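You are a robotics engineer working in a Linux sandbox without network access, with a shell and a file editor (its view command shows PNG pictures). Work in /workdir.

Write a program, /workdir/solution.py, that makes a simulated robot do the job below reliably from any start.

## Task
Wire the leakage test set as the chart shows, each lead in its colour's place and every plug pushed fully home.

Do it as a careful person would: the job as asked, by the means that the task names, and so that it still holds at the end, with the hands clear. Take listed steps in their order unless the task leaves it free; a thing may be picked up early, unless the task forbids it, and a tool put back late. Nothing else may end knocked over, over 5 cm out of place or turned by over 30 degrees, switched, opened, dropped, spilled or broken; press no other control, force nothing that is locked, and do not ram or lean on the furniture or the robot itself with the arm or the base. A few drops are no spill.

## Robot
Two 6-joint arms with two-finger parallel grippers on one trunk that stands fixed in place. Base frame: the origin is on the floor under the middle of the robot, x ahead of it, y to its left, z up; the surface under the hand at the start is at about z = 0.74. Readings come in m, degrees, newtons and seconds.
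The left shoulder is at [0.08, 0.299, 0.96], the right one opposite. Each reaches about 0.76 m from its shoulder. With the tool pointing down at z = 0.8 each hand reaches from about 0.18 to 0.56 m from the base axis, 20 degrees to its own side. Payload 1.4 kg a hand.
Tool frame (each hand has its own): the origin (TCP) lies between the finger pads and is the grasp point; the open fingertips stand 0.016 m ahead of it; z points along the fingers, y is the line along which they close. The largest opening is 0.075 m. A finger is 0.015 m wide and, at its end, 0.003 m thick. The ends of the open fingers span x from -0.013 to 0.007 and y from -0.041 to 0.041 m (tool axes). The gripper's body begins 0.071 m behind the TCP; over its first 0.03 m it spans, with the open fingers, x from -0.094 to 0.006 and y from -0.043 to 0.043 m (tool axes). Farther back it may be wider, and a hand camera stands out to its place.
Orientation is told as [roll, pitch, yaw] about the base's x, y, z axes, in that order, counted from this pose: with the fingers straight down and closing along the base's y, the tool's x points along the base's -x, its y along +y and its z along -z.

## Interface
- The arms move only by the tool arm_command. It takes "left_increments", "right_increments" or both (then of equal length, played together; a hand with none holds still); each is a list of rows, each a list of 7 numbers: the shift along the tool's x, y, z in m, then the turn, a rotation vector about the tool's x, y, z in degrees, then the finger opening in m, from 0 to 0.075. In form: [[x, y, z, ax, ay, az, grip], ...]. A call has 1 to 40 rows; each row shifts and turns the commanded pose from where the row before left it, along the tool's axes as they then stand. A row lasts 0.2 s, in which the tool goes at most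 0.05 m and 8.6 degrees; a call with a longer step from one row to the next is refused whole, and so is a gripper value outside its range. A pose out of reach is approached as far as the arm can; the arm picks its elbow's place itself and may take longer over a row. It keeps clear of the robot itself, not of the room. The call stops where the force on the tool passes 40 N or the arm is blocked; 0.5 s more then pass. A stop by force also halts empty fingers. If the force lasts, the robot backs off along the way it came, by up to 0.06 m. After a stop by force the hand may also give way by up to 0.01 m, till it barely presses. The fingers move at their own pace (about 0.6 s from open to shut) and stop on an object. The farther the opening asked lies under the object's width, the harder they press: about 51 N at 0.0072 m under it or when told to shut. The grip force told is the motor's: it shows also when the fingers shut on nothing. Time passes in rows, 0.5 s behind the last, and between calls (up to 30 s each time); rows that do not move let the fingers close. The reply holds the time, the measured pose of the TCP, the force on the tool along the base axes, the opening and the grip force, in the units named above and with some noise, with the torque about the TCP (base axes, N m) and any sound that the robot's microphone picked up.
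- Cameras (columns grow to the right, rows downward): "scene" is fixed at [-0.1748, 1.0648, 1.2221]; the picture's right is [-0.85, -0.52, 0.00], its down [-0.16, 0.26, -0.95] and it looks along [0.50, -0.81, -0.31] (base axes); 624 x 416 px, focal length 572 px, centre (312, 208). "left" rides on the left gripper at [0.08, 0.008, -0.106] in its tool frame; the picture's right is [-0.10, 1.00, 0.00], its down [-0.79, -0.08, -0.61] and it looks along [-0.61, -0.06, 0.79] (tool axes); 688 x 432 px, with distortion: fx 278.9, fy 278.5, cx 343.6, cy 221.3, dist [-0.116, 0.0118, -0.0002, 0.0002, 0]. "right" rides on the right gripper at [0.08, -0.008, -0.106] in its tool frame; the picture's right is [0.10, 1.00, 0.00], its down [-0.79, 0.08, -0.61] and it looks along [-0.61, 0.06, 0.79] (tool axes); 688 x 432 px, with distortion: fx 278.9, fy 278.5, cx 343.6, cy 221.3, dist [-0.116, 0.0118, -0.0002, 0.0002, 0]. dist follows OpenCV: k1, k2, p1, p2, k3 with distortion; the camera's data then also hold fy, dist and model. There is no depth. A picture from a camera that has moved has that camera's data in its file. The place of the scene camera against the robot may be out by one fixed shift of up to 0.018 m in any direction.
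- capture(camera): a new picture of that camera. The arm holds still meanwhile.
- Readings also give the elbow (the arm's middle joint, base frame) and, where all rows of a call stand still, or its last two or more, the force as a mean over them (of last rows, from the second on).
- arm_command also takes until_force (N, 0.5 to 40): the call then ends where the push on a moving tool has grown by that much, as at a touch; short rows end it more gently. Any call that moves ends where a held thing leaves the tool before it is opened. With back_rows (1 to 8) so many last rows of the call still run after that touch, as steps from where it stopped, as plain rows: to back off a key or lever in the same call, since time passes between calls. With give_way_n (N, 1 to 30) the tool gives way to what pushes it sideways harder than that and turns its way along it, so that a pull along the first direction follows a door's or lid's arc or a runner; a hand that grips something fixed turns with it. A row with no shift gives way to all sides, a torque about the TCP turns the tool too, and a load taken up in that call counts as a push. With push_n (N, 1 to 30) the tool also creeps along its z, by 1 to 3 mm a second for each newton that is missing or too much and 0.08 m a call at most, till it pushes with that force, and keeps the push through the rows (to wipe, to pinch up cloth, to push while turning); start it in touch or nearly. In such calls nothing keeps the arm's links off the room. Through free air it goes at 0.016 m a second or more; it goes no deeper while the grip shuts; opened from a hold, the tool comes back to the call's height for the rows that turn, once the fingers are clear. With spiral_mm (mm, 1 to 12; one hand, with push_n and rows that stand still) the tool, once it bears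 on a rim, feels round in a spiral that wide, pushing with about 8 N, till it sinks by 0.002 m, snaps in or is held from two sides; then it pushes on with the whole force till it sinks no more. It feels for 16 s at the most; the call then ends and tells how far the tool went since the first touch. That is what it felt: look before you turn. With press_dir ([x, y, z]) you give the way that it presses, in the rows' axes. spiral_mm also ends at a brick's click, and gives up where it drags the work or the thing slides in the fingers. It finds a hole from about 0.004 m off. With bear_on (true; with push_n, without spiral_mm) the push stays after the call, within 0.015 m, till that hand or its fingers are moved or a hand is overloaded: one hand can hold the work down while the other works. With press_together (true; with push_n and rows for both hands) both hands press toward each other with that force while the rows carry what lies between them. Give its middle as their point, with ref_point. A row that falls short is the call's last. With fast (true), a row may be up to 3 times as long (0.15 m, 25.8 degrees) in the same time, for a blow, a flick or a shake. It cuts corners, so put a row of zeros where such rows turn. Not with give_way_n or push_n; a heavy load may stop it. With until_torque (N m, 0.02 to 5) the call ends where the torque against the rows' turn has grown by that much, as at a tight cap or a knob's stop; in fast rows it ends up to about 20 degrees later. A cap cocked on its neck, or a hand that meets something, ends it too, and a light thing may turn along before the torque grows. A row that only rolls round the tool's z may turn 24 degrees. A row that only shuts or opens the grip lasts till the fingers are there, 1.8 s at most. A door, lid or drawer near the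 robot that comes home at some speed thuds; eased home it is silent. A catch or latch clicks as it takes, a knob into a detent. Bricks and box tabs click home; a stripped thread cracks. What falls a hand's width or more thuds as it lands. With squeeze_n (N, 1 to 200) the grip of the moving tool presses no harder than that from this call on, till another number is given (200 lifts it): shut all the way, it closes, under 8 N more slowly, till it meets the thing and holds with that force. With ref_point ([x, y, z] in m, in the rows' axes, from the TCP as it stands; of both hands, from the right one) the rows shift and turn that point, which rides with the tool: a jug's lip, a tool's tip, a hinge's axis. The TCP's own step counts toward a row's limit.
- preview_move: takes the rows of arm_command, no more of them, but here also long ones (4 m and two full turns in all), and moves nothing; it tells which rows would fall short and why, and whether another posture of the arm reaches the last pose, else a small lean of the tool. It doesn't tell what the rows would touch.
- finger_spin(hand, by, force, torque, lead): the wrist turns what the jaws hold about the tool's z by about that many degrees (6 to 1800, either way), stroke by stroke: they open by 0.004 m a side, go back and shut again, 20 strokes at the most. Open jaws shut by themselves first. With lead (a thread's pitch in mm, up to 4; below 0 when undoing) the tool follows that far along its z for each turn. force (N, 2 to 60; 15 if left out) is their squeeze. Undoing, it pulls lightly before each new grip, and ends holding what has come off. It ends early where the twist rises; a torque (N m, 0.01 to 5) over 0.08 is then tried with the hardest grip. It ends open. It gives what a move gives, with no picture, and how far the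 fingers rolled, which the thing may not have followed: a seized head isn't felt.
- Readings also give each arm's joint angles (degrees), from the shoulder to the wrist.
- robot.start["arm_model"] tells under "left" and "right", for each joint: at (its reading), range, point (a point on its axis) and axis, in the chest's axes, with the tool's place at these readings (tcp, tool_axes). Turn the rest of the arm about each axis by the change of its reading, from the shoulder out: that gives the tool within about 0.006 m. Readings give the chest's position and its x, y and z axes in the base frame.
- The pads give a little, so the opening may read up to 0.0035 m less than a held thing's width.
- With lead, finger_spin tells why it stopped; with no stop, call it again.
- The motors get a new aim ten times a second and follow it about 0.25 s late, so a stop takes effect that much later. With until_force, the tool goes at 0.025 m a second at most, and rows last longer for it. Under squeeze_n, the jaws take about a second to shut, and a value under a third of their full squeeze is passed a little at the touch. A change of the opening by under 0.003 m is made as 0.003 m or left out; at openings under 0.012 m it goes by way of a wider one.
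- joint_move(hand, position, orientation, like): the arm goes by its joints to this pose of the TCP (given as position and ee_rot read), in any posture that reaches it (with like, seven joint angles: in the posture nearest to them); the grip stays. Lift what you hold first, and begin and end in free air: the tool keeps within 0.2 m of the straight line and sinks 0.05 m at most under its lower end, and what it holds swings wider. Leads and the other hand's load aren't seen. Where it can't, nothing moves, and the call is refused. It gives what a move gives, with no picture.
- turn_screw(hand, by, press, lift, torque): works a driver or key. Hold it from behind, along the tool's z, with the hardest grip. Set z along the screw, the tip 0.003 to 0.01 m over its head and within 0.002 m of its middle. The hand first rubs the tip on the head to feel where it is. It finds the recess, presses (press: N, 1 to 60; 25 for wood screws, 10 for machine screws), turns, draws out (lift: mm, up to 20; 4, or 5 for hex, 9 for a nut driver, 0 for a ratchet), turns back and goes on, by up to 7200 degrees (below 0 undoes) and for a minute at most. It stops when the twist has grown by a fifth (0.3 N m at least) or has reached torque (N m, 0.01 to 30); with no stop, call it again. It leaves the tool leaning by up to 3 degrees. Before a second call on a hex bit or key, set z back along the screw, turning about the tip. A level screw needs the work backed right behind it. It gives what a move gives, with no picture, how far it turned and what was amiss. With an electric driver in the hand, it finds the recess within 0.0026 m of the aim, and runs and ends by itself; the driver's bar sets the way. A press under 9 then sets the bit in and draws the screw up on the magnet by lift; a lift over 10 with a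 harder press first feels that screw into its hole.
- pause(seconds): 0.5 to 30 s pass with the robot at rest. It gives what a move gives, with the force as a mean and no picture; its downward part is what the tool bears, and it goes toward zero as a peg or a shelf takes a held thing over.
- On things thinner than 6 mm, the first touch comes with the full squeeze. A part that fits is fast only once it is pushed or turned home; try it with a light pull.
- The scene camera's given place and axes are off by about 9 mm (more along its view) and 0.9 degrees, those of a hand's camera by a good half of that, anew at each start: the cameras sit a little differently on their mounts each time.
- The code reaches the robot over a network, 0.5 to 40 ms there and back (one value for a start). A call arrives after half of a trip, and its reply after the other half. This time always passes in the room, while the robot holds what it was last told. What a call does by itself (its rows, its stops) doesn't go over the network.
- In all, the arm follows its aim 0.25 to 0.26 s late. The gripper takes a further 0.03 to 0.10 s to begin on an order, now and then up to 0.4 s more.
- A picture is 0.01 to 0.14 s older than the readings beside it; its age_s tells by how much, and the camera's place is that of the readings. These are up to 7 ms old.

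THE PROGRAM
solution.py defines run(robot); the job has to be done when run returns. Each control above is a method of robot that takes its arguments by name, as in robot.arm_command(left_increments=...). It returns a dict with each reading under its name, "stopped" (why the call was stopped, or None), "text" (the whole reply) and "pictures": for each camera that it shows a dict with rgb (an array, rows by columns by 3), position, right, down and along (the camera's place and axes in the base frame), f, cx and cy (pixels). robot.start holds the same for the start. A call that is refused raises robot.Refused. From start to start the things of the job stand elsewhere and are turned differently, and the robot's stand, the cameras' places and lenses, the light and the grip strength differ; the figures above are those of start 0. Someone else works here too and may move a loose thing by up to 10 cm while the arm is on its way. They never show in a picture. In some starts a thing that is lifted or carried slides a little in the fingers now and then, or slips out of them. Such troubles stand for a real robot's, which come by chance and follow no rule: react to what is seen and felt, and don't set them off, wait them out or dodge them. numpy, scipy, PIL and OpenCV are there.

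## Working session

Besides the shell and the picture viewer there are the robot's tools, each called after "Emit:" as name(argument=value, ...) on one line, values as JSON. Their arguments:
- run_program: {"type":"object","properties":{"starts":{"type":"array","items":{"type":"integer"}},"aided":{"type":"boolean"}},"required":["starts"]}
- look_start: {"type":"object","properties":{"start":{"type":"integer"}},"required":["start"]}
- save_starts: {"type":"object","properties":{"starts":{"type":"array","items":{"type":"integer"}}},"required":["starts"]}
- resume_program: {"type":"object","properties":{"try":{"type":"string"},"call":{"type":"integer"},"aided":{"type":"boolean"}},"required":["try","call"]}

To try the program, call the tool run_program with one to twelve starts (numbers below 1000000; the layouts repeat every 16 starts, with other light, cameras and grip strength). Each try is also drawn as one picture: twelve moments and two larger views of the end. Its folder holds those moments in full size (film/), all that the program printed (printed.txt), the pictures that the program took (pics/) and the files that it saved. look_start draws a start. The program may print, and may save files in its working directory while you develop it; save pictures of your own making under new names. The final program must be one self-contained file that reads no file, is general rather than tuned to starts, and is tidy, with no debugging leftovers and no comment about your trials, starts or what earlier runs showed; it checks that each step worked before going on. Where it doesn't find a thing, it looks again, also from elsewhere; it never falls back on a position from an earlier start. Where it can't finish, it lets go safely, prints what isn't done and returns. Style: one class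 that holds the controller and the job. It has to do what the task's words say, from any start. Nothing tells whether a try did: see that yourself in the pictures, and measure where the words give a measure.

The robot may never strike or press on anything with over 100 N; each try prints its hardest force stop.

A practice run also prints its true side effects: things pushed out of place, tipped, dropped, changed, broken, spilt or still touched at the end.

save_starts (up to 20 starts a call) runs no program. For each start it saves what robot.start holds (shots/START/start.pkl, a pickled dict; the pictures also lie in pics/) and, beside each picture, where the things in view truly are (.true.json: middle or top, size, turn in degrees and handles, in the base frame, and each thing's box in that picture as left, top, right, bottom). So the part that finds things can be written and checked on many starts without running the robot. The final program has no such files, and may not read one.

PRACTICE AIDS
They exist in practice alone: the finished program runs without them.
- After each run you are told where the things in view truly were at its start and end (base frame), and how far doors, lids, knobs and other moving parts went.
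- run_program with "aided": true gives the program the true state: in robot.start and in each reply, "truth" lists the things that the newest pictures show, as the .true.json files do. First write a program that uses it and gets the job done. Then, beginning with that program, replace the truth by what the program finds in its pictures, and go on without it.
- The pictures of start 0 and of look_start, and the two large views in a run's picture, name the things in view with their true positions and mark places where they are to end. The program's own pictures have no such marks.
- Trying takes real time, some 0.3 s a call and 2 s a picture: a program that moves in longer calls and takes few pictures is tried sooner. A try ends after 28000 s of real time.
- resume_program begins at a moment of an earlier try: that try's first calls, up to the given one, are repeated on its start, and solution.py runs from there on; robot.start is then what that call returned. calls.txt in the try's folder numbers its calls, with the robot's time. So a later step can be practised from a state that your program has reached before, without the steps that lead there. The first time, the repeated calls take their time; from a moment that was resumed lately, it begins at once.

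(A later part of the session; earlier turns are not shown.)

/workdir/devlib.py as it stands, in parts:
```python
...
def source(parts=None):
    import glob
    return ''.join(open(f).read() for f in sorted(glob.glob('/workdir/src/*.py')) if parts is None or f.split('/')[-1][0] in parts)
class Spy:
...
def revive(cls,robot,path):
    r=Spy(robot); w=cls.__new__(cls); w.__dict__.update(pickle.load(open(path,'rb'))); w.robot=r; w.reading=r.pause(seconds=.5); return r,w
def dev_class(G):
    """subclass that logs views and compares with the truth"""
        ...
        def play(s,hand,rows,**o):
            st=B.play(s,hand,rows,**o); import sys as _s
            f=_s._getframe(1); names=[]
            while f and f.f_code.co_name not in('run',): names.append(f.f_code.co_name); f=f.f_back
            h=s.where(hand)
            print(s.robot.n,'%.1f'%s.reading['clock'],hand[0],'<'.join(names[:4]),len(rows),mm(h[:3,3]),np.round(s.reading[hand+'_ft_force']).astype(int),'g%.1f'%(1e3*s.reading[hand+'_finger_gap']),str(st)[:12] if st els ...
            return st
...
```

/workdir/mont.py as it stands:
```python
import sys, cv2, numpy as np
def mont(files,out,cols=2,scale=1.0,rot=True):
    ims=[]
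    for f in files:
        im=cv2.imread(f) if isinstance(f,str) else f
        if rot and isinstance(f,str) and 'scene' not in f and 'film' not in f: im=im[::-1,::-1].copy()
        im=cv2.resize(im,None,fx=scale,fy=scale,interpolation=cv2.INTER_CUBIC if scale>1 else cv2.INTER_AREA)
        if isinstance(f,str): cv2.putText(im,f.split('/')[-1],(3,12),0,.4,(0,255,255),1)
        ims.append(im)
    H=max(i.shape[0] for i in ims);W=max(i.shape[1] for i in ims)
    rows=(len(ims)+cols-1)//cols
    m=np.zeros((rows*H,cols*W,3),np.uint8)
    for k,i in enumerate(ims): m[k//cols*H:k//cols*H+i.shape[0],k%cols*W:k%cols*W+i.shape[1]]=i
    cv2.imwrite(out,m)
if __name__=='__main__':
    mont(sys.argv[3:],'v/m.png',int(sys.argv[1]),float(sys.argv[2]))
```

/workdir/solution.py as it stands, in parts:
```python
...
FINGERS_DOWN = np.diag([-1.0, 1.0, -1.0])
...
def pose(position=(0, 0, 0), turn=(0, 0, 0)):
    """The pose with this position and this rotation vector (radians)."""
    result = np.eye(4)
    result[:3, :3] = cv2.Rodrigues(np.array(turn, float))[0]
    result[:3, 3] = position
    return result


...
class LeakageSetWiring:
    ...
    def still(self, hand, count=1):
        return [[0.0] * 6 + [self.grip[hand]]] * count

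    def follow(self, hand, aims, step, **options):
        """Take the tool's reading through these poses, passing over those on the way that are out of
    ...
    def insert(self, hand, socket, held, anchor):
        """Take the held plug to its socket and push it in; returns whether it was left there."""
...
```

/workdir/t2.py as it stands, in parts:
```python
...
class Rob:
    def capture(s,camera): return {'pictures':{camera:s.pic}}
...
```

```bash
cd /workdir; grep -n "extra\|stop" runs/005_start1/printed.txt | cut -c1-200; cat runs/005_start1/calls.txt | head -24; sed -n '/\[stop\] 10/,+32p' runs/005_start1/printed.txt | cut -c1-160
```

```text
50:   [stop] 10 stopped in row 6 (left hand): the force on the tool passed its limit at 40 N (the readings are from after the stop); the commanded pose is now the measured one
51:   [extra] 10 {'stops so far': '1, the hardest at 40 N', 'stopped in row 6 (left hand)': 'the force on the tool passed its limit at 40 N (the readings are from after the stop); the commanded pose i
57:stops so far: 1, the hardest at 40 N
58:stopped in row 6 (left hand): the force on the tool passed its limit at 40 N (the readings are from after the stop); the commanded pose is now the measured one
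1 0.8 s arm_command
2 1.7 s arm_command
3 3.9 s arm_command
4 3.9 s capture
5 5.8 s arm_command
6 5.8 s capture
7 7.6 s arm_command
8 7.6 s capture
9 9.8 s arm_command
10 9.8 s capture
11 11.8 s arm_command
12 11.8 s capture
13 14.5 s arm_command
14 14.5 s capture
15 16.4 s arm_command
16 16.5 s capture
17 18.7 s arm_command
18 18.7 s capture
19 20.7 s arm_command
20 20.7 s capture
21 23.1 s arm_command
22 23.1 s capture
23 25.4 s arm_command
24 25.4 s capture
   [stop] 10 stopped in row 6 (left hand): the force on the tool passed its limit at 40 N (the readings are from after the stop); the commanded pose is now the 
   [extra] 10 {'stops so far': '1, the hardest at 40 N', 'stopped in row 6 (left hand)': 'the force on the tool passed its limit at 40 N (the readings are from 
8.5, 77.7, 90.5, -23.6]
right_elbow: [0.0939, -0.315, 1.2232]
left joints allow a turn about the tool's z of: [130.0, -110.0]
chest position: [-0.0, 0.0, 0.96]
chest axes: [[1.0, 0.0, 0.0], [0.0, 1.0, 0.0], [0.0, 0.0, 1.0]]
stops so far: 1, the hardest at 40 N
stopped in row 6 (left hand): the force on the tool passed its limit at 40 N (the readings are from after the stop); the commanded pose is now the measured one
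push30 n 10 t 62.5 hand [-48.2  69.8  33.7] [ 3.8 21.5 -1.3] F [-4.6, 0.8, 1.1] [-0.01, 0.08, -0.02] gap 0.0129 58.2 [12.4, 58.1, 0.0, 62.2, 58.1, 91.0, 10.1]
push pic 11 fit 237 hand [-47.3  67.9  33.8] [([0.514, 0.194, 0.777], -2.0, 92)]
```

```bash
cd /workdir; f=$(grep -l "\[extra\] 15 {'stops so far'" runs/*/printed.txt); echo $f; grep -n "extra\|\[stop\]" $f | cut -c1-220; cat $(dirname $f)/calls.txt | tail -12; tail -20 $f | cut -c1-200
```

```text
runs/007_start1/printed.txt
6:   [extra] 9 {'heard': 'snap'}
11:   [stop] 14 stopped in row 4 (left hand): the arm was blocked; the commanded pose is now the measured one
12:   [extra] 14 {'stops so far': 1, 'stopped in row 4 (left hand)': 'the arm was blocked; the commanded pose is now the measured one'}
13:   [extra] 15 {'stops so far': 1}
15:   [extra] 17 {'stops so far': 1}
58 57.2 s arm_command
59 57.2 s capture
60 58.6 s arm_command
61 59.9 s arm_command
62 61.3 s arm_command
63 62.6 s arm_command
64 62.7 s capture
65 64.1 s arm_command
66 65.0 s arm_command
67 65.0 s capture
68 66.2 s arm_command
69 66.2 s capture
0 [0.  0.3 0.2] [-40.9  66.7  35. ] [ 0.1  0.2 -0. ] [-3.17  0.58  0.35] [-0.02, -0.05, 0.08] [-0.1 -0.   0.2 -0.2 -0.  -0. ] ([0.517, 0.193, 0.78], 1.0, 91) 
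3 [ 0.   0.6 -1. ] [-39.2  67.   35.2] [ 0.3 -0.1 -0.2] [-4.9   0.35 -2.04] [-0.02, 0.17, -0.01] [-0.2 -0.2  0.1 -3.   0.7  0.1] ([0.518, 0.193, 0.78], 1.0, 91) 
6 [ 0.   0.4 -3. ] [-36.4  67.   35.3] [-0.1 -0.4 -0.1] [-6.65 -0.24 -3.25] [-0.01, 0.2, -0.01] [-0.1 -0.2 -0.2 -5.1  1.7  0.1] ([0.52, 0.193, 0.78], 1.0, 91) 
9 [ 0.   0.6 -5.1] [-30.4  66.9  35.3] [ 0.3 -1.   0.1] [-9.51  0.25 -3.49] [-0.04, 0.13, -0.01] [-0.3 -0.6  0.2 -7.2  1.4 -0.2] ([0.526, 0.193, 0.78], 1.0, 91) 
12 [ 0.   0.9 -4. ] [-27.4  67.2  35.1] [ 0.5 -0.4  0. ] [-15.56   0.63   1.8 ] [0.0, -0.07, -0.03] [ -0.4  -0.3  -0.  -10.1   2.   -0.1] ([0.528, 0.193, 0.78], 1.0, 91) 
   [extra] 9 {'heard': 'snap'}
14 [ 0.   0.1 -3.7] [-22.2  67.4  35.8] [ 0.5 -0.6  0. ] [-12.13  -1.43   0.44] [0.03, 0.07, -0.05] [ -0.4  -0.6  -0.  -12.1   2.7  -0.1] ([0.532, 0.193, 0.78], 1.0, 91) 
16 [ 0.   0.9 -2. ] [-21.4  67.2  36.4] [ 0.3  0.4 -0.2] [-21.45   1.36   2.91] [-0.05, -0.19, -0.08] [ -0.5  -0.5  -0.1 -15.7   2.8   0.1] ([0.533, 0.193, 0.78], 0.0, 90) 
18 [ 0.  -0.3 -2.2] [-20.5  67.8  37.3] [ 0.3  0.3 -0.3] [-17.77  -1.94  -0.36] [0.03, 0.04, -0.09] [ -0.5  -0.6  -0.5 -18.1   4.1   0. ] ([0.533, 0.193, 0.78], 0.0, 89) 
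20 [ 0.   0.4 -2.5] [-19.8  66.8  37.8] [ 0.2  0.4 -0.3] [-23.49   1.08  -0.49] [-0.05, 0.03, -0.05] [ -0.5  -0.6  -0.6 -20.3   3.5   0.3] ([0.532, 0.193, 0.78], 0.0, 89) 
   [stop] 14 stopped in row 4 (left hand): the arm was blocked; the commanded pose is now the measured one
   [extra] 14 {'stops so far': 1, 'stopped in row 4 (left hand)': 'the arm was blocked; the commanded pose is now the measured one'}
   [extra] 15 {'stops so far': 1}
[([0.532, 0.193, 0.78], 0.0, 90), ([0.494, 0.104, 0.747], 3.0, 90)]
   [extra] 17 {'stops so far': 1}
[([0.532, 0.193, 0.78], 0.0, 90), ([0.494, 0.104, 0.747], 3.0, 90)]
```

```bash
cd /workdir; cat > probe.py <<'E'
def run(robot):
    for text in (robot.start["text"], robot.pause(seconds=0.5)["text"]):
        print(" ; ".join(l for l in text.split("\n") if not l.startswith(("right", "chest"))))
E
cp probe.py solution.py
```

```text
(no output)
```

Emit:
resume_program(try="043_start514", call=541)

```text
start 514: the program ran to its end; ended at 810 s after 1 calls; force stops 0; side effects: lk blue lead is still touched; lk black lead is still touched; picture: runs/047_start514/film.png
truly, at the start (base frame, m): blue test lead middle [0.301, 0.216, 0.744]; blue banana plug middle [0.392, 0.296, 0.747], turned -58.0 degrees; blue banana plug middle [0.415, 0.256, 0.747], turned -59.0 degrees; black test lead middle [0.325, 0.231, 0.743]; black banana plug middle [0.439, 0.193, 0.747], turned -119.0 degrees; black banana plug middle [0.417, 0.153, 0.747], turned -120.0 degrees; green test lead middle [0.295, 0.106, 0.743]; green banana plug middle [0.415, 0.094, 0.747], turned -107.0 degrees; green banana plug middle [0.402, 0.05, 0.747], turned -107.0 degrees; red test lead middle [0.298, -0.024, 0.743]; red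 banana plug middle [0.417, -0.009, 0.747], turned -94.0 degrees; red banana plug middle [0.414, -0.055, 0.747], turned -94.0 degrees; yellow test lead middle [0.29, -0.142, 0.743]; yellow banana plug middle [0.395, -0.098, 0.747], turned -68.0 degrees; yellow banana plug middle [0.412, -0.14, 0.747], turned -68.0 degrees; dial panel middle [0.33, -0.438, 0.768], turned -90.0 degrees
truly, at the end (base frame, m): blue test lead middle [0.304, 0.238, 0.743]; blue banana plug middle [0.381, 0.323, 0.747], turned -53.0 degrees; blue banana plug middle [0.405, 0.306, 0.747], turned -31.0 degrees; black test lead middle [0.379, 0.194, 0.755]; black banana plug middle [0.482, 0.283, 0.78], turned -90.0 degrees; black banana plug middle [0.482, 0.088, 0.78], turned -90.0 degrees; green test lead middle [0.367, -0.024, 0.759]; green banana plug middle [0.482, 0.008, 0.78], turned -90.0 degrees; green banana plug middle [0.482, -0.048, 0.78], turned -90.0 degrees; red test lead middle [0.367, 0.216, 0.759]; red banana plug middle [0.482, 0.243, 0.78], turned -90.0 degrees; red banana plug middle [0.482, 0.183, 0.78], turned -90.0 degrees; yellow test lead middle [0.379, 0.032, 0.763]; yellow banana plug middle [0.482, 0.143, 0.78], turned -90.0 degrees; yellow banana plug middle [0.482, -0.088, 0.78], turned -90.0 degrees; dial panel middle [0.33, -0.438, 0.768], turned -90.0 degrees
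clock: 808.5 ; left_position: [0.3816, 0.2716, 0.7581] ; left_ee_rot: [-0.8, -29.3, 35.0] ; left_ft_force: [-1.7, 0.5, 4.5] ; left_mean force: [-1.92, 0.26, 4.6] ; left_wrist_torque: [0.01, 0.01, -0.01] ; left_finger_gap: 0.0022 ; left_grasp_force: 54.8 ; left_joint angles: [10.2, 22.8, 0.0, 137.4, -2.4, 109.7, 41.1] ; left_elbow: [0.1802, 0.2779, 1.2029] ; left joints allow a turn about the tool's z of: [170.0, -70.0]
clock: 809.6 ; left_position: [0.3816, 0.2716, 0.7581] ; left_ee_rot: [-0.8, -29.3, 35.0] ; left_ft_force: [-2.4, 0.0, 5.2] ; left_mean force: [-2.08, 0.12, 5.4] ; left_wrist_torque: [0.02, 0.04, 0.04] ; left_finger_gap: 0.0022 ; left_grasp_force: 55.8 ; left_joint angles: [10.2, 22.8, 0.0, 137.4, -2.4, 109.7, 41.1] ; left_elbow: [0.1802, 0.2779, 1.2029]
```

```bash
cd /workdir; cp final.py solution.py
```

```text
(no output)
```

```bash
cd /workdir; cp probe.py solution.py
```

```text
(no output)
```

Emit:
resume_program(try="043_start514", call=544)

```text
start 514: the program ran to its end; ended at 815 s after 1 calls; force stops 1, the hardest at 196 N; side effects: lk red lead is still touched; picture: runs/048_start514/film.png
truly, at the start (base frame, m): blue test lead middle [0.301, 0.216, 0.744]; blue banana plug middle [0.392, 0.296, 0.747], turned -58.0 degrees; blue banana plug middle [0.415, 0.256, 0.747], turned -59.0 degrees; black test lead middle [0.325, 0.231, 0.743]; black banana plug middle [0.439, 0.193, 0.747], turned -119.0 degrees; black banana plug middle [0.417, 0.153, 0.747], turned -120.0 degrees; green test lead middle [0.295, 0.106, 0.743]; green banana plug middle [0.415, 0.094, 0.747], turned -107.0 degrees; green banana plug middle [0.402, 0.05, 0.747], turned -107.0 degrees; red test lead middle [0.298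, -0.024, 0.743]; red banana plug middle [0.417, -0.009, 0.747], turned -94.0 degrees; red banana plug middle [0.414, -0.055, 0.747], turned -94.0 degrees; yellow test lead middle [0.29, -0.142, 0.743]; yellow banana plug middle [0.395, -0.098, 0.747], turned -68.0 degrees; yellow banana plug middle [0.412, -0.14, 0.747], turned -68.0 degrees; dial panel middle [0.33, -0.438, 0.768], turned -90.0 degrees
truly, at the end (base frame, m): blue test lead middle [0.301, 0.23, 0.743]; blue banana plug middle [0.381, 0.323, 0.747], turned -53.0 degrees; blue banana plug middle [0.403, 0.288, 0.747], turned 134.0 degrees; black test lead middle [0.376, 0.185, 0.757]; black banana plug middle [0.482, 0.283, 0.78], turned -89.0 degrees; black banana plug middle [0.482, 0.088, 0.78], turned -90.0 degrees; green test lead middle [0.367, -0.024, 0.759]; green banana plug middle [0.482, 0.008, 0.78], turned -90.0 degrees; green banana plug middle [0.482, -0.048, 0.78], turned -90.0 degrees; red test lead middle [0.368, 0.195, 0.761]; red banana plug middle [0.482, 0.243, 0.78], turned -90.0 degrees; red banana plug middle [0.482, 0.183, 0.78], turned -90.0 degrees; yellow test lead middle [0.379, 0.032, 0.764]; yellow banana plug middle [0.482, 0.143, 0.78], turned -90.0 degrees; yellow banana plug middle [0.482, -0.088, 0.78], turned -90.0 degrees; dial panel middle [0.33, -0.438, 0.768], turned -90.0 degrees
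clock: 813.7 ; left_position: [0.3741, 0.2458, 0.7734] ; left_ee_rot: [1.1, -34.5, 2.8] ; left_ft_force: [0.6, 0.9, -1.8] ; left_mean force: [0.36, 0.52, -1.02] ; left_wrist_torque: [0.01, -0.04, 0.0] ; left_finger_gap: 0.0239 ; left_grasp_force: 0.1 ; left_joint angles: [13.2, 16.1, 0.0, 146.8, -16.1, 100.1, 13.4] ; left_elbow: [0.1512, 0.2789, 1.2139] ; left joints allow a turn about the tool's z of: [140.0, -110.0] ; stops so far: 1, the hardest at 196 N
clock: 814.7 ; left_position: [0.3741, 0.2458, 0.7734] ; left_ee_rot: [1.1, -34.5, 2.8] ; left_ft_force: [-0.1, 0.3, -1.2] ; left_mean force: [0.18, 0.43, -0.96] ; left_wrist_torque: [0.02, -0.01, 0.05] ; left_finger_gap: 0.0239 ; left_grasp_force: 0.2 ; left_joint angles: [13.2, 16.1, 0.0, 146.8, -16.1, 100.1, 13.4] ; left_elbow: [0.1512, 0.2789, 1.2139] ; stops so far: 1, the hardest at 196 N
```

```bash
cd /workdir; cp final.py solution.py
```

```text
(no output)
```

```bash
cd /workdir; cat >> probe.py <<'E'
    robot.capture(camera="left")
    robot.capture(camera="scene")
E
cp probe.py solution.py
```

```text
(no output)
```

Emit:
resume_program(try="043_start514", call=542)

```text
start 514: the program ran to its end; ended at 811 s after 3 calls; force stops 0; side effects: lk blue lead is still touched; lk black lead is still touched; lk red lead is still touched; picture: runs/049_start514/film.png
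truly, at the start (base frame, m): blue test lead middle [0.301, 0.216, 0.744]; blue banana plug middle [0.392, 0.296, 0.747], turned -58.0 degrees; blue banana plug middle [0.415, 0.256, 0.747], turned -59.0 degrees; black test lead middle [0.325, 0.231, 0.743]; black banana plug middle [0.439, 0.193, 0.747], turned -119.0 degrees; black banana plug middle [0.417, 0.153, 0.747], turned -120.0 degrees; green test lead middle [0.295, 0.106, 0.743]; green banana plug middle [0.415, 0.094, 0.747], turned -107.0 degrees; green banana plug middle [0.402, 0.05, 0.747], turned -107.0 degrees; red test lead middle [0.298, -0.024, 0.743]; red banana plug middle [0.417, -0.009, 0.747], turned -94.0 degrees; red banana plug middle [0.414, -0.055, 0.747], turned -94.0 degrees; yellow test lead middle [0.29, -0.142, 0.743]; yellow banana plug middle [0.395, -0.098, 0.747], turned -68.0 degrees; yellow banana plug middle [0.412, -0.14, 0.747], turned -68.0 degrees; dial panel middle [0.33, -0.438, 0.768], turned -90.0 degrees
truly, at the end (base frame, m): blue test lead middle [0.302, 0.233, 0.743]; blue banana plug middle [0.381, 0.323, 0.747], turned -53.0 degrees; blue banana plug middle [0.399, 0.296, 0.749], turned -27.0 degrees; black test lead middle [0.376, 0.187, 0.756]; black banana plug middle [0.482, 0.283, 0.779], turned -89.0 degrees; black banana plug middle [0.482, 0.088, 0.78], turned -90.0 degrees; green test lead middle [0.367, -0.024, 0.759]; green banana plug middle [0.482, 0.008, 0.78], turned -90.0 degrees; green banana plug middle [0.482, -0.048, 0.78], turned -90.0 degrees; red test lead middle [0.366, 0.212, 0.759]; red banana plug middle [0.482, 0.243, 0.78], turned -90.0 degrees; red banana plug middle [0.482, 0.183, 0.78], turned -90.0 degrees; yellow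 test lead middle [0.379, 0.032, 0.764]; yellow banana plug middle [0.482, 0.143, 0.78], turned -90.0 degrees; yellow banana plug middle [0.482, -0.088, 0.78], turned -90.0 degrees; dial panel middle [0.33, -0.438, 0.768], turned -90.0 degrees
clock: 810.1 ; left_position: [0.3763, 0.259, 0.7618] ; left_ee_rot: [-3.2, -31.0, 36.6] ; left_ft_force: [3.7, 1.0, -0.6] ; left_wrist_torque: [0.0, -0.01, -0.05] ; left_finger_gap: 0.0022 ; left_grasp_force: 54.8 ; left_joint angles: [12.8, 20.7, 0.0, 140.5, -5.0, 110.8, 44.1] ; left_elbow: [0.1709, 0.2749, 1.2069] ; left joints allow a turn about the tool's z of: [170.0, -70.0]
clock: 811.1 ; left_position: [0.3762, 0.259, 0.7618] ; left_ee_rot: [-3.2, -31.0, 36.6] ; left_ft_force: [3.6, 0.8, 0.4] ; left_mean force: [3.44, 0.48, 0.51] ; left_wrist_torque: [-0.02, -0.01, -0.03] ; left_finger_gap: 0.0022 ; left_grasp_force: 54.8 ; left_joint angles: [12.8, 20.7, 0.0, 140.5, -5.0, 110.8, 44.1] ; left_elbow: [0.17, 0.275, 1.207]
```

Emit:
resume_program(try="043_start514", call=543)

```text
start 514: the program ran to its end; ended at 814 s after 3 calls; force stops 1, the hardest at 196 N; side effects: lk blue lead b is still touched; lk blue lead is still touched; lk black lead is still touched; lk red lead is still touched; picture: runs/050_start514/film.png
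truly, at the start (base frame, m): blue test lead middle [0.301, 0.216, 0.744]; blue banana plug middle [0.392, 0.296, 0.747], turned -58.0 degrees; blue banana plug middle [0.415, 0.256, 0.747], turned -59.0 degrees; black test lead middle [0.325, 0.231, 0.743]; black banana plug middle [0.439, 0.193, 0.747], turned -119.0 degrees; black banana plug middle [0.417, 0.153, 0.747], turned -120.0 degrees; green test lead middle [0.295, 0.106, 0.743]; green banana plug middle [0.415, 0.094, 0.747], turned -107.0 degrees; green banana plug middle [0.402, 0.05, 0.747], turned -107.0 degrees; red test lead middle [0.298, -0.024, 0.743]; red banana plug middle [0.417, -0.009, 0.747], turned -94.0 degrees; red banana plug middle [0.414, -0.055, 0.747], turned -94.0 degrees; yellow test lead middle [0.29, -0.142, 0.743]; yellow banana plug middle [0.395, -0.098, 0.747], turned -68.0 degrees; yellow banana plug middle [0.412, -0.14, 0.747], turned -68.0 degrees; dial panel middle [0.33, -0.438, 0.768], turned -90.0 degrees
truly, at the end (base frame, m): blue test lead middle [0.3, 0.23, 0.748]; blue banana plug middle [0.381, 0.323, 0.747], turned -53.0 degrees; blue banana plug middle [0.411, 0.271, 0.771], turned -42.0 degrees; black test lead middle [0.374, 0.183, 0.762]; black banana plug middle [0.482, 0.282, 0.78], turned -88.0 degrees; black banana plug middle [0.482, 0.088, 0.78], turned -90.0 degrees; green test lead middle [0.367, -0.024, 0.759]; green banana plug middle [0.482, 0.008, 0.78], turned -90.0 degrees; green banana plug middle [0.482, -0.048, 0.78], turned -90.0 degrees; red test lead middle [0.365, 0.205, 0.765]; red banana plug middle [0.482, 0.243, 0.78], turned -90.0 degrees; red banana plug middle [0.482, 0.183, 0.78], turned -90.0 degrees; yellow test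 lead middle [0.379, 0.033, 0.765]; yellow banana plug middle [0.482, 0.143, 0.78], turned -90.0 degrees; yellow banana plug middle [0.482, -0.088, 0.78], turned -90.0 degrees; dial panel middle [0.33, -0.438, 0.768], turned -90.0 degrees
clock: 812.6 ; left_position: [0.3765, 0.2466, 0.7745] ; left_ee_rot: [1.3, -35.2, 2.9] ; left_ft_force: [2.6, 1.2, -1.7] ; left_wrist_torque: [-0.01, 0.02, 0.01] ; left_finger_gap: 0.0 ; left_grasp_force: 54.8 ; left_joint angles: [13.2, 16.1, 0.0, 146.8, -16.7, 100.5, 13.3] ; left_elbow: [0.1509, 0.2789, 1.2139] ; left joints allow a turn about the tool's z of: [140.0, -110.0] ; stops so far: 1, the hardest at 196 N ; stopped in row 8 (left hand): the force on the tool passed its limit at 196 N (the readings are from after the stop); the commanded pose is now the measured one
clock: 813.6 ; left_position: [0.3764, 0.2465, 0.7744] ; left_ee_rot: [1.3, -35.2, 2.9] ; left_ft_force: [2.0, 1.1, -0.4] ; left_mean force: [1.81, 0.81, -0.29] ; left_wrist_torque: [-0.02, -0.02, 0.02] ; left_finger_gap: 0.0 ; left_grasp_force: 54.6 ; left_joint angles: [13.2, 16.1, 0.0, 146.8, -16.7, 100.5, 13.4] ; left_elbow: [0.1509, 0.2789, 1.2139] ; stops so far: 1, the hardest at 196 N
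```

Emit:
resume_program(try="043_start514", call=541)

```text
start 514: the program ran to its end; ended at 810 s after 3 calls; force stops 0; side effects: lk blue lead is still touched; lk black lead is still touched; picture: runs/051_start514/film.png
truly, at the start (base frame, m): blue test lead middle [0.301, 0.216, 0.744]; blue banana plug middle [0.392, 0.296, 0.747], turned -58.0 degrees; blue banana plug middle [0.415, 0.256, 0.747], turned -59.0 degrees; black test lead middle [0.325, 0.231, 0.743]; black banana plug middle [0.439, 0.193, 0.747], turned -119.0 degrees; black banana plug middle [0.417, 0.153, 0.747], turned -120.0 degrees; green test lead middle [0.295, 0.106, 0.743]; green banana plug middle [0.415, 0.094, 0.747], turned -107.0 degrees; green banana plug middle [0.402, 0.05, 0.747], turned -107.0 degrees; red test lead middle [0.298, -0.024, 0.743]; red banana plug middle [0.417, -0.009, 0.747], turned -94.0 degrees; red banana plug middle [0.414, -0.055, 0.747], turned -94.0 degrees; yellow test lead middle [0.29, -0.142, 0.743]; yellow banana plug middle [0.395, -0.098, 0.747], turned -68.0 degrees; yellow banana plug middle [0.412, -0.14, 0.747], turned -68.0 degrees; dial panel middle [0.33, -0.438, 0.768], turned -90.0 degrees
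truly, at the end (base frame, m): blue test lead middle [0.304, 0.238, 0.743]; blue banana plug middle [0.381, 0.323, 0.747], turned -53.0 degrees; blue banana plug middle [0.405, 0.306, 0.747], turned -31.0 degrees; black test lead middle [0.379, 0.194, 0.755]; black banana plug middle [0.482, 0.283, 0.78], turned -90.0 degrees; black banana plug middle [0.482, 0.088, 0.78], turned -90.0 degrees; green test lead middle [0.367, -0.024, 0.759]; green banana plug middle [0.482, 0.008, 0.78], turned -90.0 degrees; green banana plug middle [0.482, -0.048, 0.78], turned -90.0 degrees; red test lead middle [0.367, 0.216, 0.759]; red banana plug middle [0.482, 0.243, 0.78], turned -90.0 degrees; red banana plug middle [0.482, 0.183, 0.78], turned -90.0 degrees; yellow test lead middle [0.379, 0.032, 0.763]; yellow banana plug middle [0.482, 0.143, 0.78], turned -90.0 degrees; yellow banana plug middle [0.482, -0.088, 0.78], turned -90.0 degrees; dial panel middle [0.33, -0.438, 0.768], turned -90.0 degrees
clock: 808.5 ; left_position: [0.3816, 0.2716, 0.7581] ; left_ee_rot: [-0.8, -29.3, 35.0] ; left_ft_force: [-1.7, 0.5, 4.5] ; left_mean force: [-1.92, 0.26, 4.6] ; left_wrist_torque: [0.01, 0.01, -0.01] ; left_finger_gap: 0.0022 ; left_grasp_force: 54.8 ; left_joint angles: [10.2, 22.8, 0.0, 137.4, -2.4, 109.7, 41.1] ; left_elbow: [0.1802, 0.2779, 1.2029] ; left joints allow a turn about the tool's z of: [170.0, -70.0]
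clock: 809.6 ; left_position: [0.3816, 0.2716, 0.7581] ; left_ee_rot: [-0.8, -29.3, 35.0] ; left_ft_force: [-2.4, 0.0, 5.2] ; left_mean force: [-2.08, 0.12, 5.4] ; left_wrist_torque: [0.02, 0.04, 0.04] ; left_finger_gap: 0.0022 ; left_grasp_force: 55.8 ; left_joint angles: [10.2, 22.8, 0.0, 137.4, -2.4, 109.7, 41.1] ; left_elbow: [0.1802, 0.2779, 1.2029]
```

```bash
cd /workdir; cp final.py solution.py; ls runs/049*/pics | tail -4; python3 - <<'E'
import glob,cv2,numpy as np
from mont import mont
ims=[]
for cam in('left','scene'):
  for r in('051','049','050'):
    f=sorted(glob.glob('/workdir/runs/%s*/pics/*_%s.png'%(r,cam)),key=lambda f:int(f.split('/')[-1].split('_')[0]))[-1]
    im=cv2.imread(f)
    im=im[::-1,::-1] if cam=='left' else cv2.resize(im[120:280,170:425],(688,432),interpolation=cv2.INTER_CUBIC)
    im=np.ascontiguousarray((255*(im/255.)**.7).astype(np.uint8)); cv2.putText(im,r,(3,22),0,.7,(0,255,255),2); ims.append(im)
mont(ims,'v/m.png',3,.9)
E
```

```text
596_left.json
596_left.png
597_scene.json
597_scene.png
```

View /workdir/v/m.png

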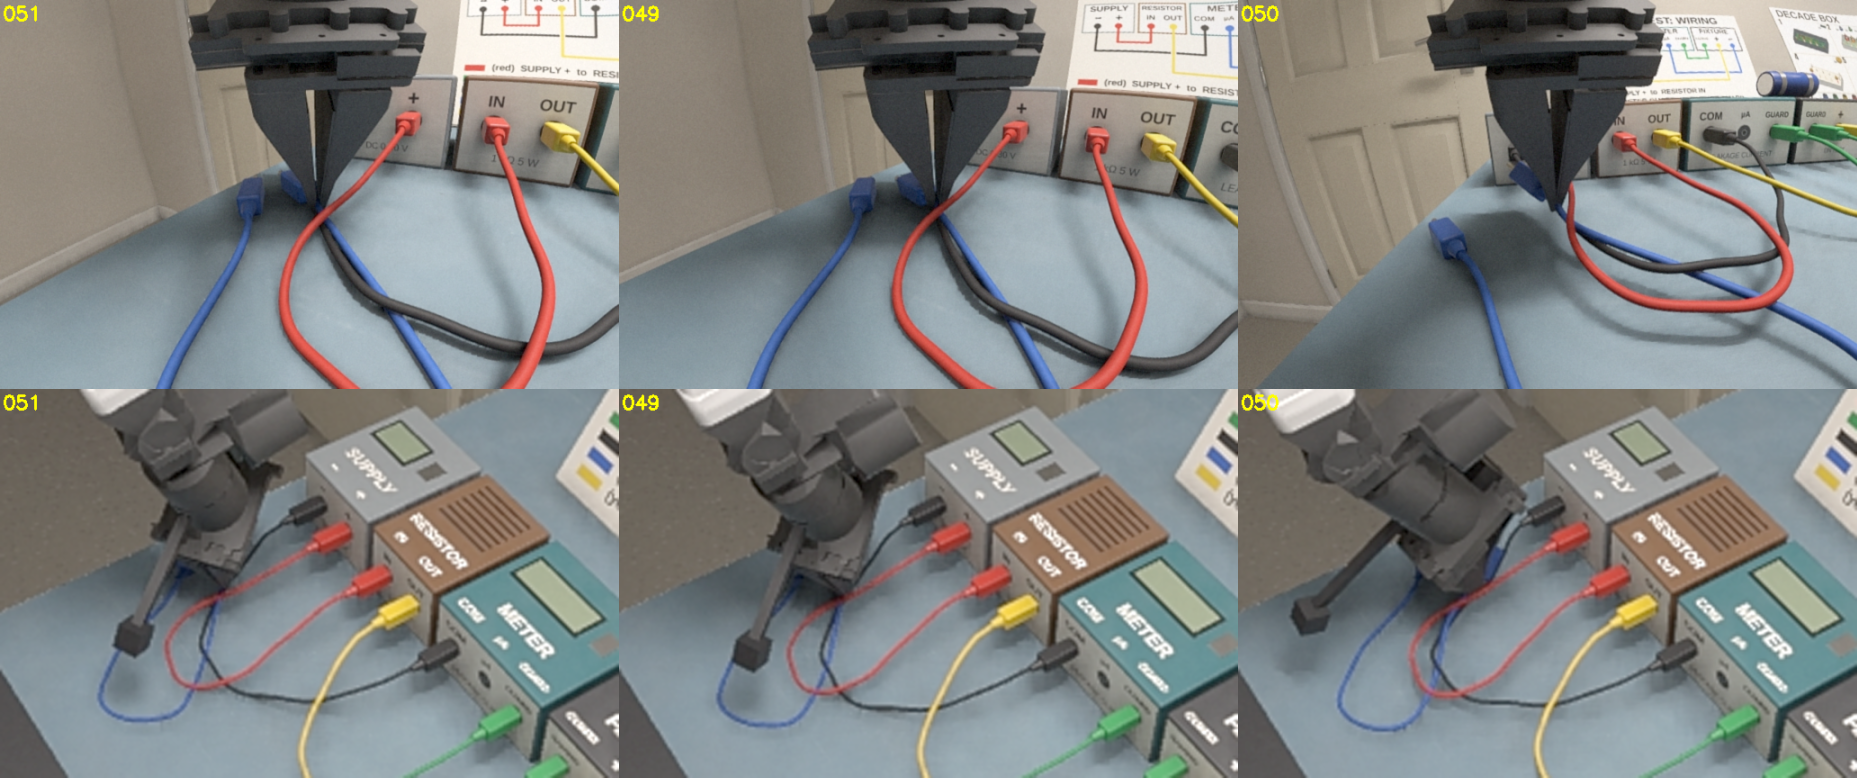

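```bash
cd /workdir; cat > probe2.py <<'E'
import sys; sys.path.insert(0,'/workdir')
from devlib import *
exec(source())
SQ=int(open('/workdir/sq.txt').read())
def run(robot):
    r,w=revive(dev_class(globals()),robot,'/workdir/runs/045_start514/state523.pkl')
    def show(tag):
        o=w.reading; print(tag,o['clock'],o['left_position'],o['left_ee_rot'],o['left_ft_force'],'gap',o['left_finger_gap'],'grip',o['left_grasp_force'])
    def P(p,a):
        t=pose(p); t[:3,:3]=Rotation.from_euler('xyz',a,degrees=True).as_matrix()@FINGERS_DOWN; return t
    show('start'); w.grip['left']=0.0
    w.play('left',w.still('left',2),squeeze_n=SQ); show('shut')
    w.play('left',w.still('left',2)); show('wait')
    w.follow('left',[P((.3745,.255,.7625),(-.8,-29.3,35))],.012,until_force=16); show('back')
    w.follow('left',[P((.3745,.255,.7665),(-3,-31,36.6)),P((.370,.243,.7665),(0,-30,0))],.01,until_force=16); show('slide')
    w.follow('left',[P((.345,.23,.7665),(0,-30,0))],.01,until_force=16); show('more')
    w.follow('left',[P((.33,.22,.7665),(0,-30,20))],.01,until_force=16); show('more')
    robot.capture(camera='left')
E
ls runs/045_start514/state5*; echo 5 > sq.txt; cp probe2.py solution.py
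```

```text
runs/045_start514/state521.pkl
runs/045_start514/state54.pkl
runs/045_start514/state546.pkl
runs/045_start514/state580.pkl
```

Emit:
resume_program(try="043_start514", call=540)

```text
start 514: the program crashed; ended at 807 s after 0 calls; force stops 0; side effects: lk red lead is still touched; picture: runs/052_start514/film.png
truly, at the start (base frame, m): blue test lead middle [0.301, 0.216, 0.744]; blue banana plug middle [0.392, 0.296, 0.747], turned -58.0 degrees; blue banana plug middle [0.415, 0.256, 0.747], turned -59.0 degrees; black test lead middle [0.325, 0.231, 0.743]; black banana plug middle [0.439, 0.193, 0.747], turned -119.0 degrees; black banana plug middle [0.417, 0.153, 0.747], turned -120.0 degrees; green test lead middle [0.295, 0.106, 0.743]; green banana plug middle [0.415, 0.094, 0.747], turned -107.0 degrees; green banana plug middle [0.402, 0.05, 0.747], turned -107.0 degrees; red test lead middle [0.298, -0.024, 0.743]; red banana plug middle [0.417, -0.009, 0.747], turned -94.0 degrees; red banana plug middle [0.414, -0.055, 0.747], turned -94.0 degrees; yellow test lead middle [0.29, -0.142, 0.743]; yellow banana plug middle [0.395, -0.098, 0.747], turned -68.0 degrees; yellow banana plug middle [0.412, -0.14, 0.747], turned -68.0 degrees; dial panel middle [0.33, -0.438, 0.768], turned -90.0 degrees
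truly, at the end (base frame, m): blue test lead middle [0.305, 0.235, 0.743]; blue banana plug middle [0.393, 0.299, 0.747], turned -66.0 degrees; blue banana plug middle [0.415, 0.295, 0.747], turned -54.0 degrees; black test lead middle [0.379, 0.194, 0.756]; black banana plug middle [0.482, 0.283, 0.78], turned -90.0 degrees; black banana plug middle [0.482, 0.088, 0.78], turned -90.0 degrees; green test lead middle [0.367, -0.024, 0.759]; green banana plug middle [0.482, 0.008, 0.78], turned -90.0 degrees; green banana plug middle [0.482, -0.048, 0.78], turned -90.0 degrees; red test lead middle [0.367, 0.216, 0.758]; red banana plug middle [0.482, 0.243, 0.78], turned -90.0 degrees; red banana plug middle [0.482, 0.183, 0.78], turned -90.0 degrees; yellow test lead middle [0.379, 0.032, 0.764]; yellow banana plug middle [0.482, 0.143, 0.78], turned -90.0 degrees; yellow banana plug middle [0.482, -0.088, 0.78], turned -90.0 degrees; dial panel middle [0.33, -0.438, 0.768], turned -90.0 degrees
Traceback (most recent call last):
  File "solution.py", line 6, in run
    r,w=revive(dev_class(globals()),robot,'/workdir/runs/045_start514/state523.pkl')
        ~~~~~~^^^^^^^^^^^^^^^^^^^^^^^^^^^^^^^^^^^^^^^^^^^^^^^^^^^^^^^^^^^^^^^^^^^^^^
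  File "/workdir/devlib.py", line 24, in revive
    r=Spy(robot); w=cls.__new__(cls); w.__dict__.update(pickle.load(open(path,'rb'))); w.robot=r; w.reading=r.pause(seconds=.5); return r,w
                                                                    ~~~~^^^^^^^^^^^
FileNotFoundError: [Errno 2] No such file or directory: '/workdir/runs/045_start514/state523.pkl'
```

```bash
cd /workdir; echo 200 > sq.txt
```

```text
(no output)
```

Emit:
resume_program(try="043_start514", call=540)

```text
start 514: the program crashed; ended at 807 s after 0 calls; force stops 0; side effects: lk red lead is still touched; picture: runs/053_start514/film.png
truly, at the start (base frame, m): blue test lead middle [0.301, 0.216, 0.744]; blue banana plug middle [0.392, 0.296, 0.747], turned -58.0 degrees; blue banana plug middle [0.415, 0.256, 0.747], turned -59.0 degrees; black test lead middle [0.325, 0.231, 0.743]; black banana plug middle [0.439, 0.193, 0.747], turned -119.0 degrees; black banana plug middle [0.417, 0.153, 0.747], turned -120.0 degrees; green test lead middle [0.295, 0.106, 0.743]; green banana plug middle [0.415, 0.094, 0.747], turned -107.0 degrees; green banana plug middle [0.402, 0.05, 0.747], turned -107.0 degrees; red test lead middle [0.298, -0.024, 0.743]; red banana plug middle [0.417, -0.009, 0.747], turned -94.0 degrees; red banana plug middle [0.414, -0.055, 0.747], turned -94.0 degrees; yellow test lead middle [0.29, -0.142, 0.743]; yellow banana plug middle [0.395, -0.098, 0.747], turned -68.0 degrees; yellow banana plug middle [0.412, -0.14, 0.747], turned -68.0 degrees; dial panel middle [0.33, -0.438, 0.768], turned -90.0 degrees
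truly, at the end (base frame, m): blue test lead middle [0.305, 0.235, 0.743]; blue banana plug middle [0.393, 0.299, 0.747], turned -66.0 degrees; blue banana plug middle [0.415, 0.295, 0.747], turned -54.0 degrees; black test lead middle [0.379, 0.194, 0.756]; black banana plug middle [0.482, 0.283, 0.78], turned -90.0 degrees; black banana plug middle [0.482, 0.088, 0.78], turned -90.0 degrees; green test lead middle [0.367, -0.024, 0.759]; green banana plug middle [0.482, 0.008, 0.78], turned -90.0 degrees; green banana plug middle [0.482, -0.048, 0.78], turned -90.0 degrees; red test lead middle [0.367, 0.216, 0.758]; red banana plug middle [0.482, 0.243, 0.78], turned -90.0 degrees; red banana plug middle [0.482, 0.183, 0.78], turned -90.0 degrees; yellow test lead middle [0.379, 0.032, 0.764]; yellow banana plug middle [0.482, 0.143, 0.78], turned -90.0 degrees; yellow banana plug middle [0.482, -0.088, 0.78], turned -90.0 degrees; dial panel middle [0.33, -0.438, 0.768], turned -90.0 degrees
Traceback (most recent call last):
  File "solution.py", line 6, in run
    r,w=revive(dev_class(globals()),robot,'/workdir/runs/045_start514/state523.pkl')
        ~~~~~~^^^^^^^^^^^^^^^^^^^^^^^^^^^^^^^^^^^^^^^^^^^^^^^^^^^^^^^^^^^^^^^^^^^^^^
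  File "/workdir/devlib.py", line 24, in revive
    r=Spy(robot); w=cls.__new__(cls); w.__dict__.update(pickle.load(open(path,'rb'))); w.robot=r; w.reading=r.pause(seconds=.5); return r,w
                                                                    ~~~~^^^^^^^^^^^
FileNotFoundError: [Errno 2] No such file or directory: '/workdir/runs/045_start514/state523.pkl'
```

```bash
cd /workdir; cp final.py solution.py; grep -n "set_grip\|self.grip\[" src/*.py
```

```text
src/2_see.py:26:        if count > 50 and miss > 0.002 and self.grip[hand] > 0:
src/4_move.py:8:        return [np.r_[shift, np.degrees(change[3:] / count), self.grip[hand]].tolist() for shift in shifts]
src/4_move.py:19:        return [[0.0] * 6 + [self.grip[hand]]] * count
src/4_move.py:47:    def set_grip(self, hand, opening):
src/4_move.py:49:        self.grip[hand] = opening
src/4_move.py:66:        self.set_grip(hand, OPEN)
src/5_job.py:54:        self.grip[hand] = OPEN
src/5_job.py:170:        self.grip[hand] = opening = 0.024 + 0.0003 * min(abs(style["turn"]), 180 - abs(style["turn"]))
src/5_job.py:182:        self.set_grip(hand, 0.0)
src/5_job.py:192:            self.set_grip(hand, opening - narrower)
src/5_job.py:196:                shut = self.set_grip(hand, 0.0) in (None, OUT_OF_REACH)
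src/5_job.py:250:        self.set_grip(hand, 0.024)
src/5_job.py:252:        self.grip[hand] = 0.05
src/5_job.py:419:        self.grip[hand] = 0.024
src/5_job.py:441:        self.set_grip(hand, 0.0)
src/5_job.py:684:        if self.grip[hand] == 0 and self.holds_plug(hand):
```

```bash
cd /workdir; sed -i 's/state523/state521/' probe2.py; echo 5 > sq.txt; cp probe2.py solution.py
```

```text
(no output)
```

Emit:
resume_program(try="043_start514", call=540)

```text
start 514: the program ran to its end; ended at 819 s after 8 calls; force stops 0; side effects: lk blue lead is still touched; lk black lead is still touched; lk red lead is still touched; picture: runs/054_start514/film.png
truly, at the start (base frame, m): blue test lead middle [0.301, 0.216, 0.744]; blue banana plug middle [0.392, 0.296, 0.747], turned -58.0 degrees; blue banana plug middle [0.415, 0.256, 0.747], turned -59.0 degrees; black test lead middle [0.325, 0.231, 0.743]; black banana plug middle [0.439, 0.193, 0.747], turned -119.0 degrees; black banana plug middle [0.417, 0.153, 0.747], turned -120.0 degrees; green test lead middle [0.295, 0.106, 0.743]; green banana plug middle [0.415, 0.094, 0.747], turned -107.0 degrees; green banana plug middle [0.402, 0.05, 0.747], turned -107.0 degrees; red test lead middle [0.298, -0.024, 0.743]; red banana plug middle [0.417, -0.009, 0.747], turned -94.0 degrees; red banana plug middle [0.414, -0.055, 0.747], turned -94.0 degrees; yellow test lead middle [0.29, -0.142, 0.743]; yellow banana plug middle [0.395, -0.098, 0.747], turned -68.0 degrees; yellow banana plug middle [0.412, -0.14, 0.747], turned -68.0 degrees; dial panel middle [0.33, -0.438, 0.768], turned -90.0 degrees
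truly, at the end (base frame, m): blue test lead middle [0.27, 0.219, 0.744]; blue banana plug middle [0.387, 0.309, 0.747], turned -57.0 degrees; blue banana plug middle [0.355, 0.239, 0.748], turned -65.0 degrees; black test lead middle [0.373, 0.193, 0.764]; black banana plug middle [0.482, 0.283, 0.78], turned -89.0 degrees; black banana plug middle [0.482, 0.088, 0.78], turned -90.0 degrees; green test lead middle [0.367, -0.024, 0.759]; green banana plug middle [0.482, 0.008, 0.78], turned -90.0 degrees; green banana plug middle [0.482, -0.048, 0.78], turned -90.0 degrees; red test lead middle [0.368, 0.191, 0.766]; red banana plug middle [0.482, 0.243, 0.78], turned -90.0 degrees; red banana plug middle [0.482, 0.183, 0.78], turned -90.0 degrees; yellow test lead middle [0.379, 0.033, 0.765]; yellow banana plug middle [0.482, 0.143, 0.78], turned -90.0 degrees; yellow banana plug middle [0.482, -0.088, 0.78], turned -90.0 degrees; dial panel middle [0.33, -0.438, 0.768], turned -90.0 degrees
start 808.4 [0.3834, 0.2688, 0.7585] [-1.9, -29.7, 35.5] [0.0, -0.3, 3.9] gap 0.019 grip 0.0
shut 810.7 [0.3836, 0.2695, 0.7582] [-1.5, -29.5, 35.0] [0.1, -0.8, 6.3] gap 0.0035 grip 6.8
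wait 811.6 [0.3836, 0.2695, 0.7582] [-1.5, -29.5, 35.0] [-0.5, -0.4, 5.0] gap 0.0035 grip 6.6
back 813.0 [0.3794, 0.2561, 0.7619] [-1.7, -30.1, 35.8] [1.6, 0.3, -0.1] gap 0.0035 grip 6.5
slide 815.2 [0.3769, 0.2465, 0.7713] [1.4, -31.6, 0.3] [2.0, 1.4, 1.9] gap 0.0036 grip 7.1
more 817.4 [0.3679, 0.2331, 0.778] [1.5, -36.2, -0.3] [8.3, 5.0, 1.1] gap 0.0036 grip 6.6
   [short] 7  can: row 4 (row 4: the arm would meet the robot's body; short by 0.005 m and 2.0 degrees)
more 819.1 [0.3184, 0.2187, 0.7637] [-0.4, -26.0, 12.7] [2.4, -1.2, -1.3] gap 0.0034 grip 5.8
```

```bash
cd /workdir; echo 200 > sq.txt
```

```text
(no output)
```

Emit:
resume_program(try="043_start514", call=540)

```text
start 514: the program ran to its end; ended at 818 s after 8 calls; force stops 0; side effects: lk blue lead b is still touched; lk blue lead is still touched; lk black lead is still touched; lk red lead is still touched; lk blue lead b does not stay where it was left; lk black lead a does not stay where it was left; picture: runs/055_start514/film.png
truly, at the start (base frame, m): blue test lead middle [0.301, 0.216, 0.744]; blue banana plug middle [0.392, 0.296, 0.747], turned -58.0 degrees; blue banana plug middle [0.415, 0.256, 0.747], turned -59.0 degrees; black test lead middle [0.325, 0.231, 0.743]; black banana plug middle [0.439, 0.193, 0.747], turned -119.0 degrees; black banana plug middle [0.417, 0.153, 0.747], turned -120.0 degrees; green test lead middle [0.295, 0.106, 0.743]; green banana plug middle [0.415, 0.094, 0.747], turned -107.0 degrees; green banana plug middle [0.402, 0.05, 0.747], turned -107.0 degrees; red test lead middle [0.298, -0.024, 0.743]; red banana plug middle [0.417, -0.009, 0.747], turned -94.0 degrees; red banana plug middle [0.414, -0.055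, 0.747], turned -94.0 degrees; yellow test lead middle [0.29, -0.142, 0.743]; yellow banana plug middle [0.395, -0.098, 0.747], turned -68.0 degrees; yellow banana plug middle [0.412, -0.14, 0.747], turned -68.0 degrees; dial panel middle [0.33, -0.438, 0.768], turned -90.0 degrees
truly, at the end (base frame, m): blue test lead middle [0.296, 0.226, 0.748]; blue banana plug middle [0.383, 0.319, 0.747], turned -55.0 degrees; blue banana plug middle [0.406, 0.255, 0.788], turned -21.0 degrees; black test lead middle [0.371, 0.176, 0.761]; black banana plug middle [0.482, 0.281, 0.78], turned -84.0 degrees; black banana plug middle [0.482, 0.088, 0.78], turned -90.0 degrees; green test lead middle [0.367, -0.024, 0.759]; green banana plug middle [0.482, 0.008, 0.78], turned -90.0 degrees; green banana plug middle [0.482, -0.048, 0.78], turned -90.0 degrees; red test lead middle [0.368, 0.194, 0.765]; red banana plug middle [0.482, 0.243, 0.78], turned -90.0 degrees; red banana plug middle [0.482, 0.183, 0.78], turned -90.0 degrees; yellow test lead middle [0.379, 0.032, 0.764]; yellow banana plug middle [0.482, 0.143, 0.78], turned -90.0 degrees; yellow banana plug middle [0.482, -0.088, 0.78], turned -90.0 degrees; dial panel middle [0.33, -0.438, 0.768], turned -90.0 degrees
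start 808.4 [0.3834, 0.2688, 0.7585] [-1.9, -29.7, 35.5] [0.0, -0.3, 3.9] gap 0.019 grip 0.0
shut 809.5 [0.3814, 0.2719, 0.758] [-0.7, -29.3, 35.0] [-1.8, 0.1, 6.5] gap 0.0021 grip 55.4
wait 810.5 [0.3814, 0.2719, 0.758] [-0.7, -29.3, 35.0] [-2.5, 0.1, 5.6] gap 0.0021 grip 55.1
back 812.0 [0.3802, 0.254, 0.7619] [-2.0, -30.1, 35.3] [2.3, -0.1, 0.0] gap 0.0021 grip 55.0
slide 814.2 [0.3769, 0.246, 0.7714] [0.7, -32.0, 0.7] [2.4, 1.8, 2.1] gap 0.0021 grip 55.3
more 816.4 [0.37, 0.234, 0.7787] [2.4, -36.6, -0.2] [8.9, 5.4, 1.5] gap 0.0021 grip 54.9
   [short] 7  can: row 4 (row 4: the arm would meet the robot's body; short by 0.005 m and 2.0 degrees)
more 818.1 [0.3623, 0.2291, 0.7819] [0.1, -37.4, 15.5] [13.1, 7.7, 3.3] gap 0.002 grip 55.5
```

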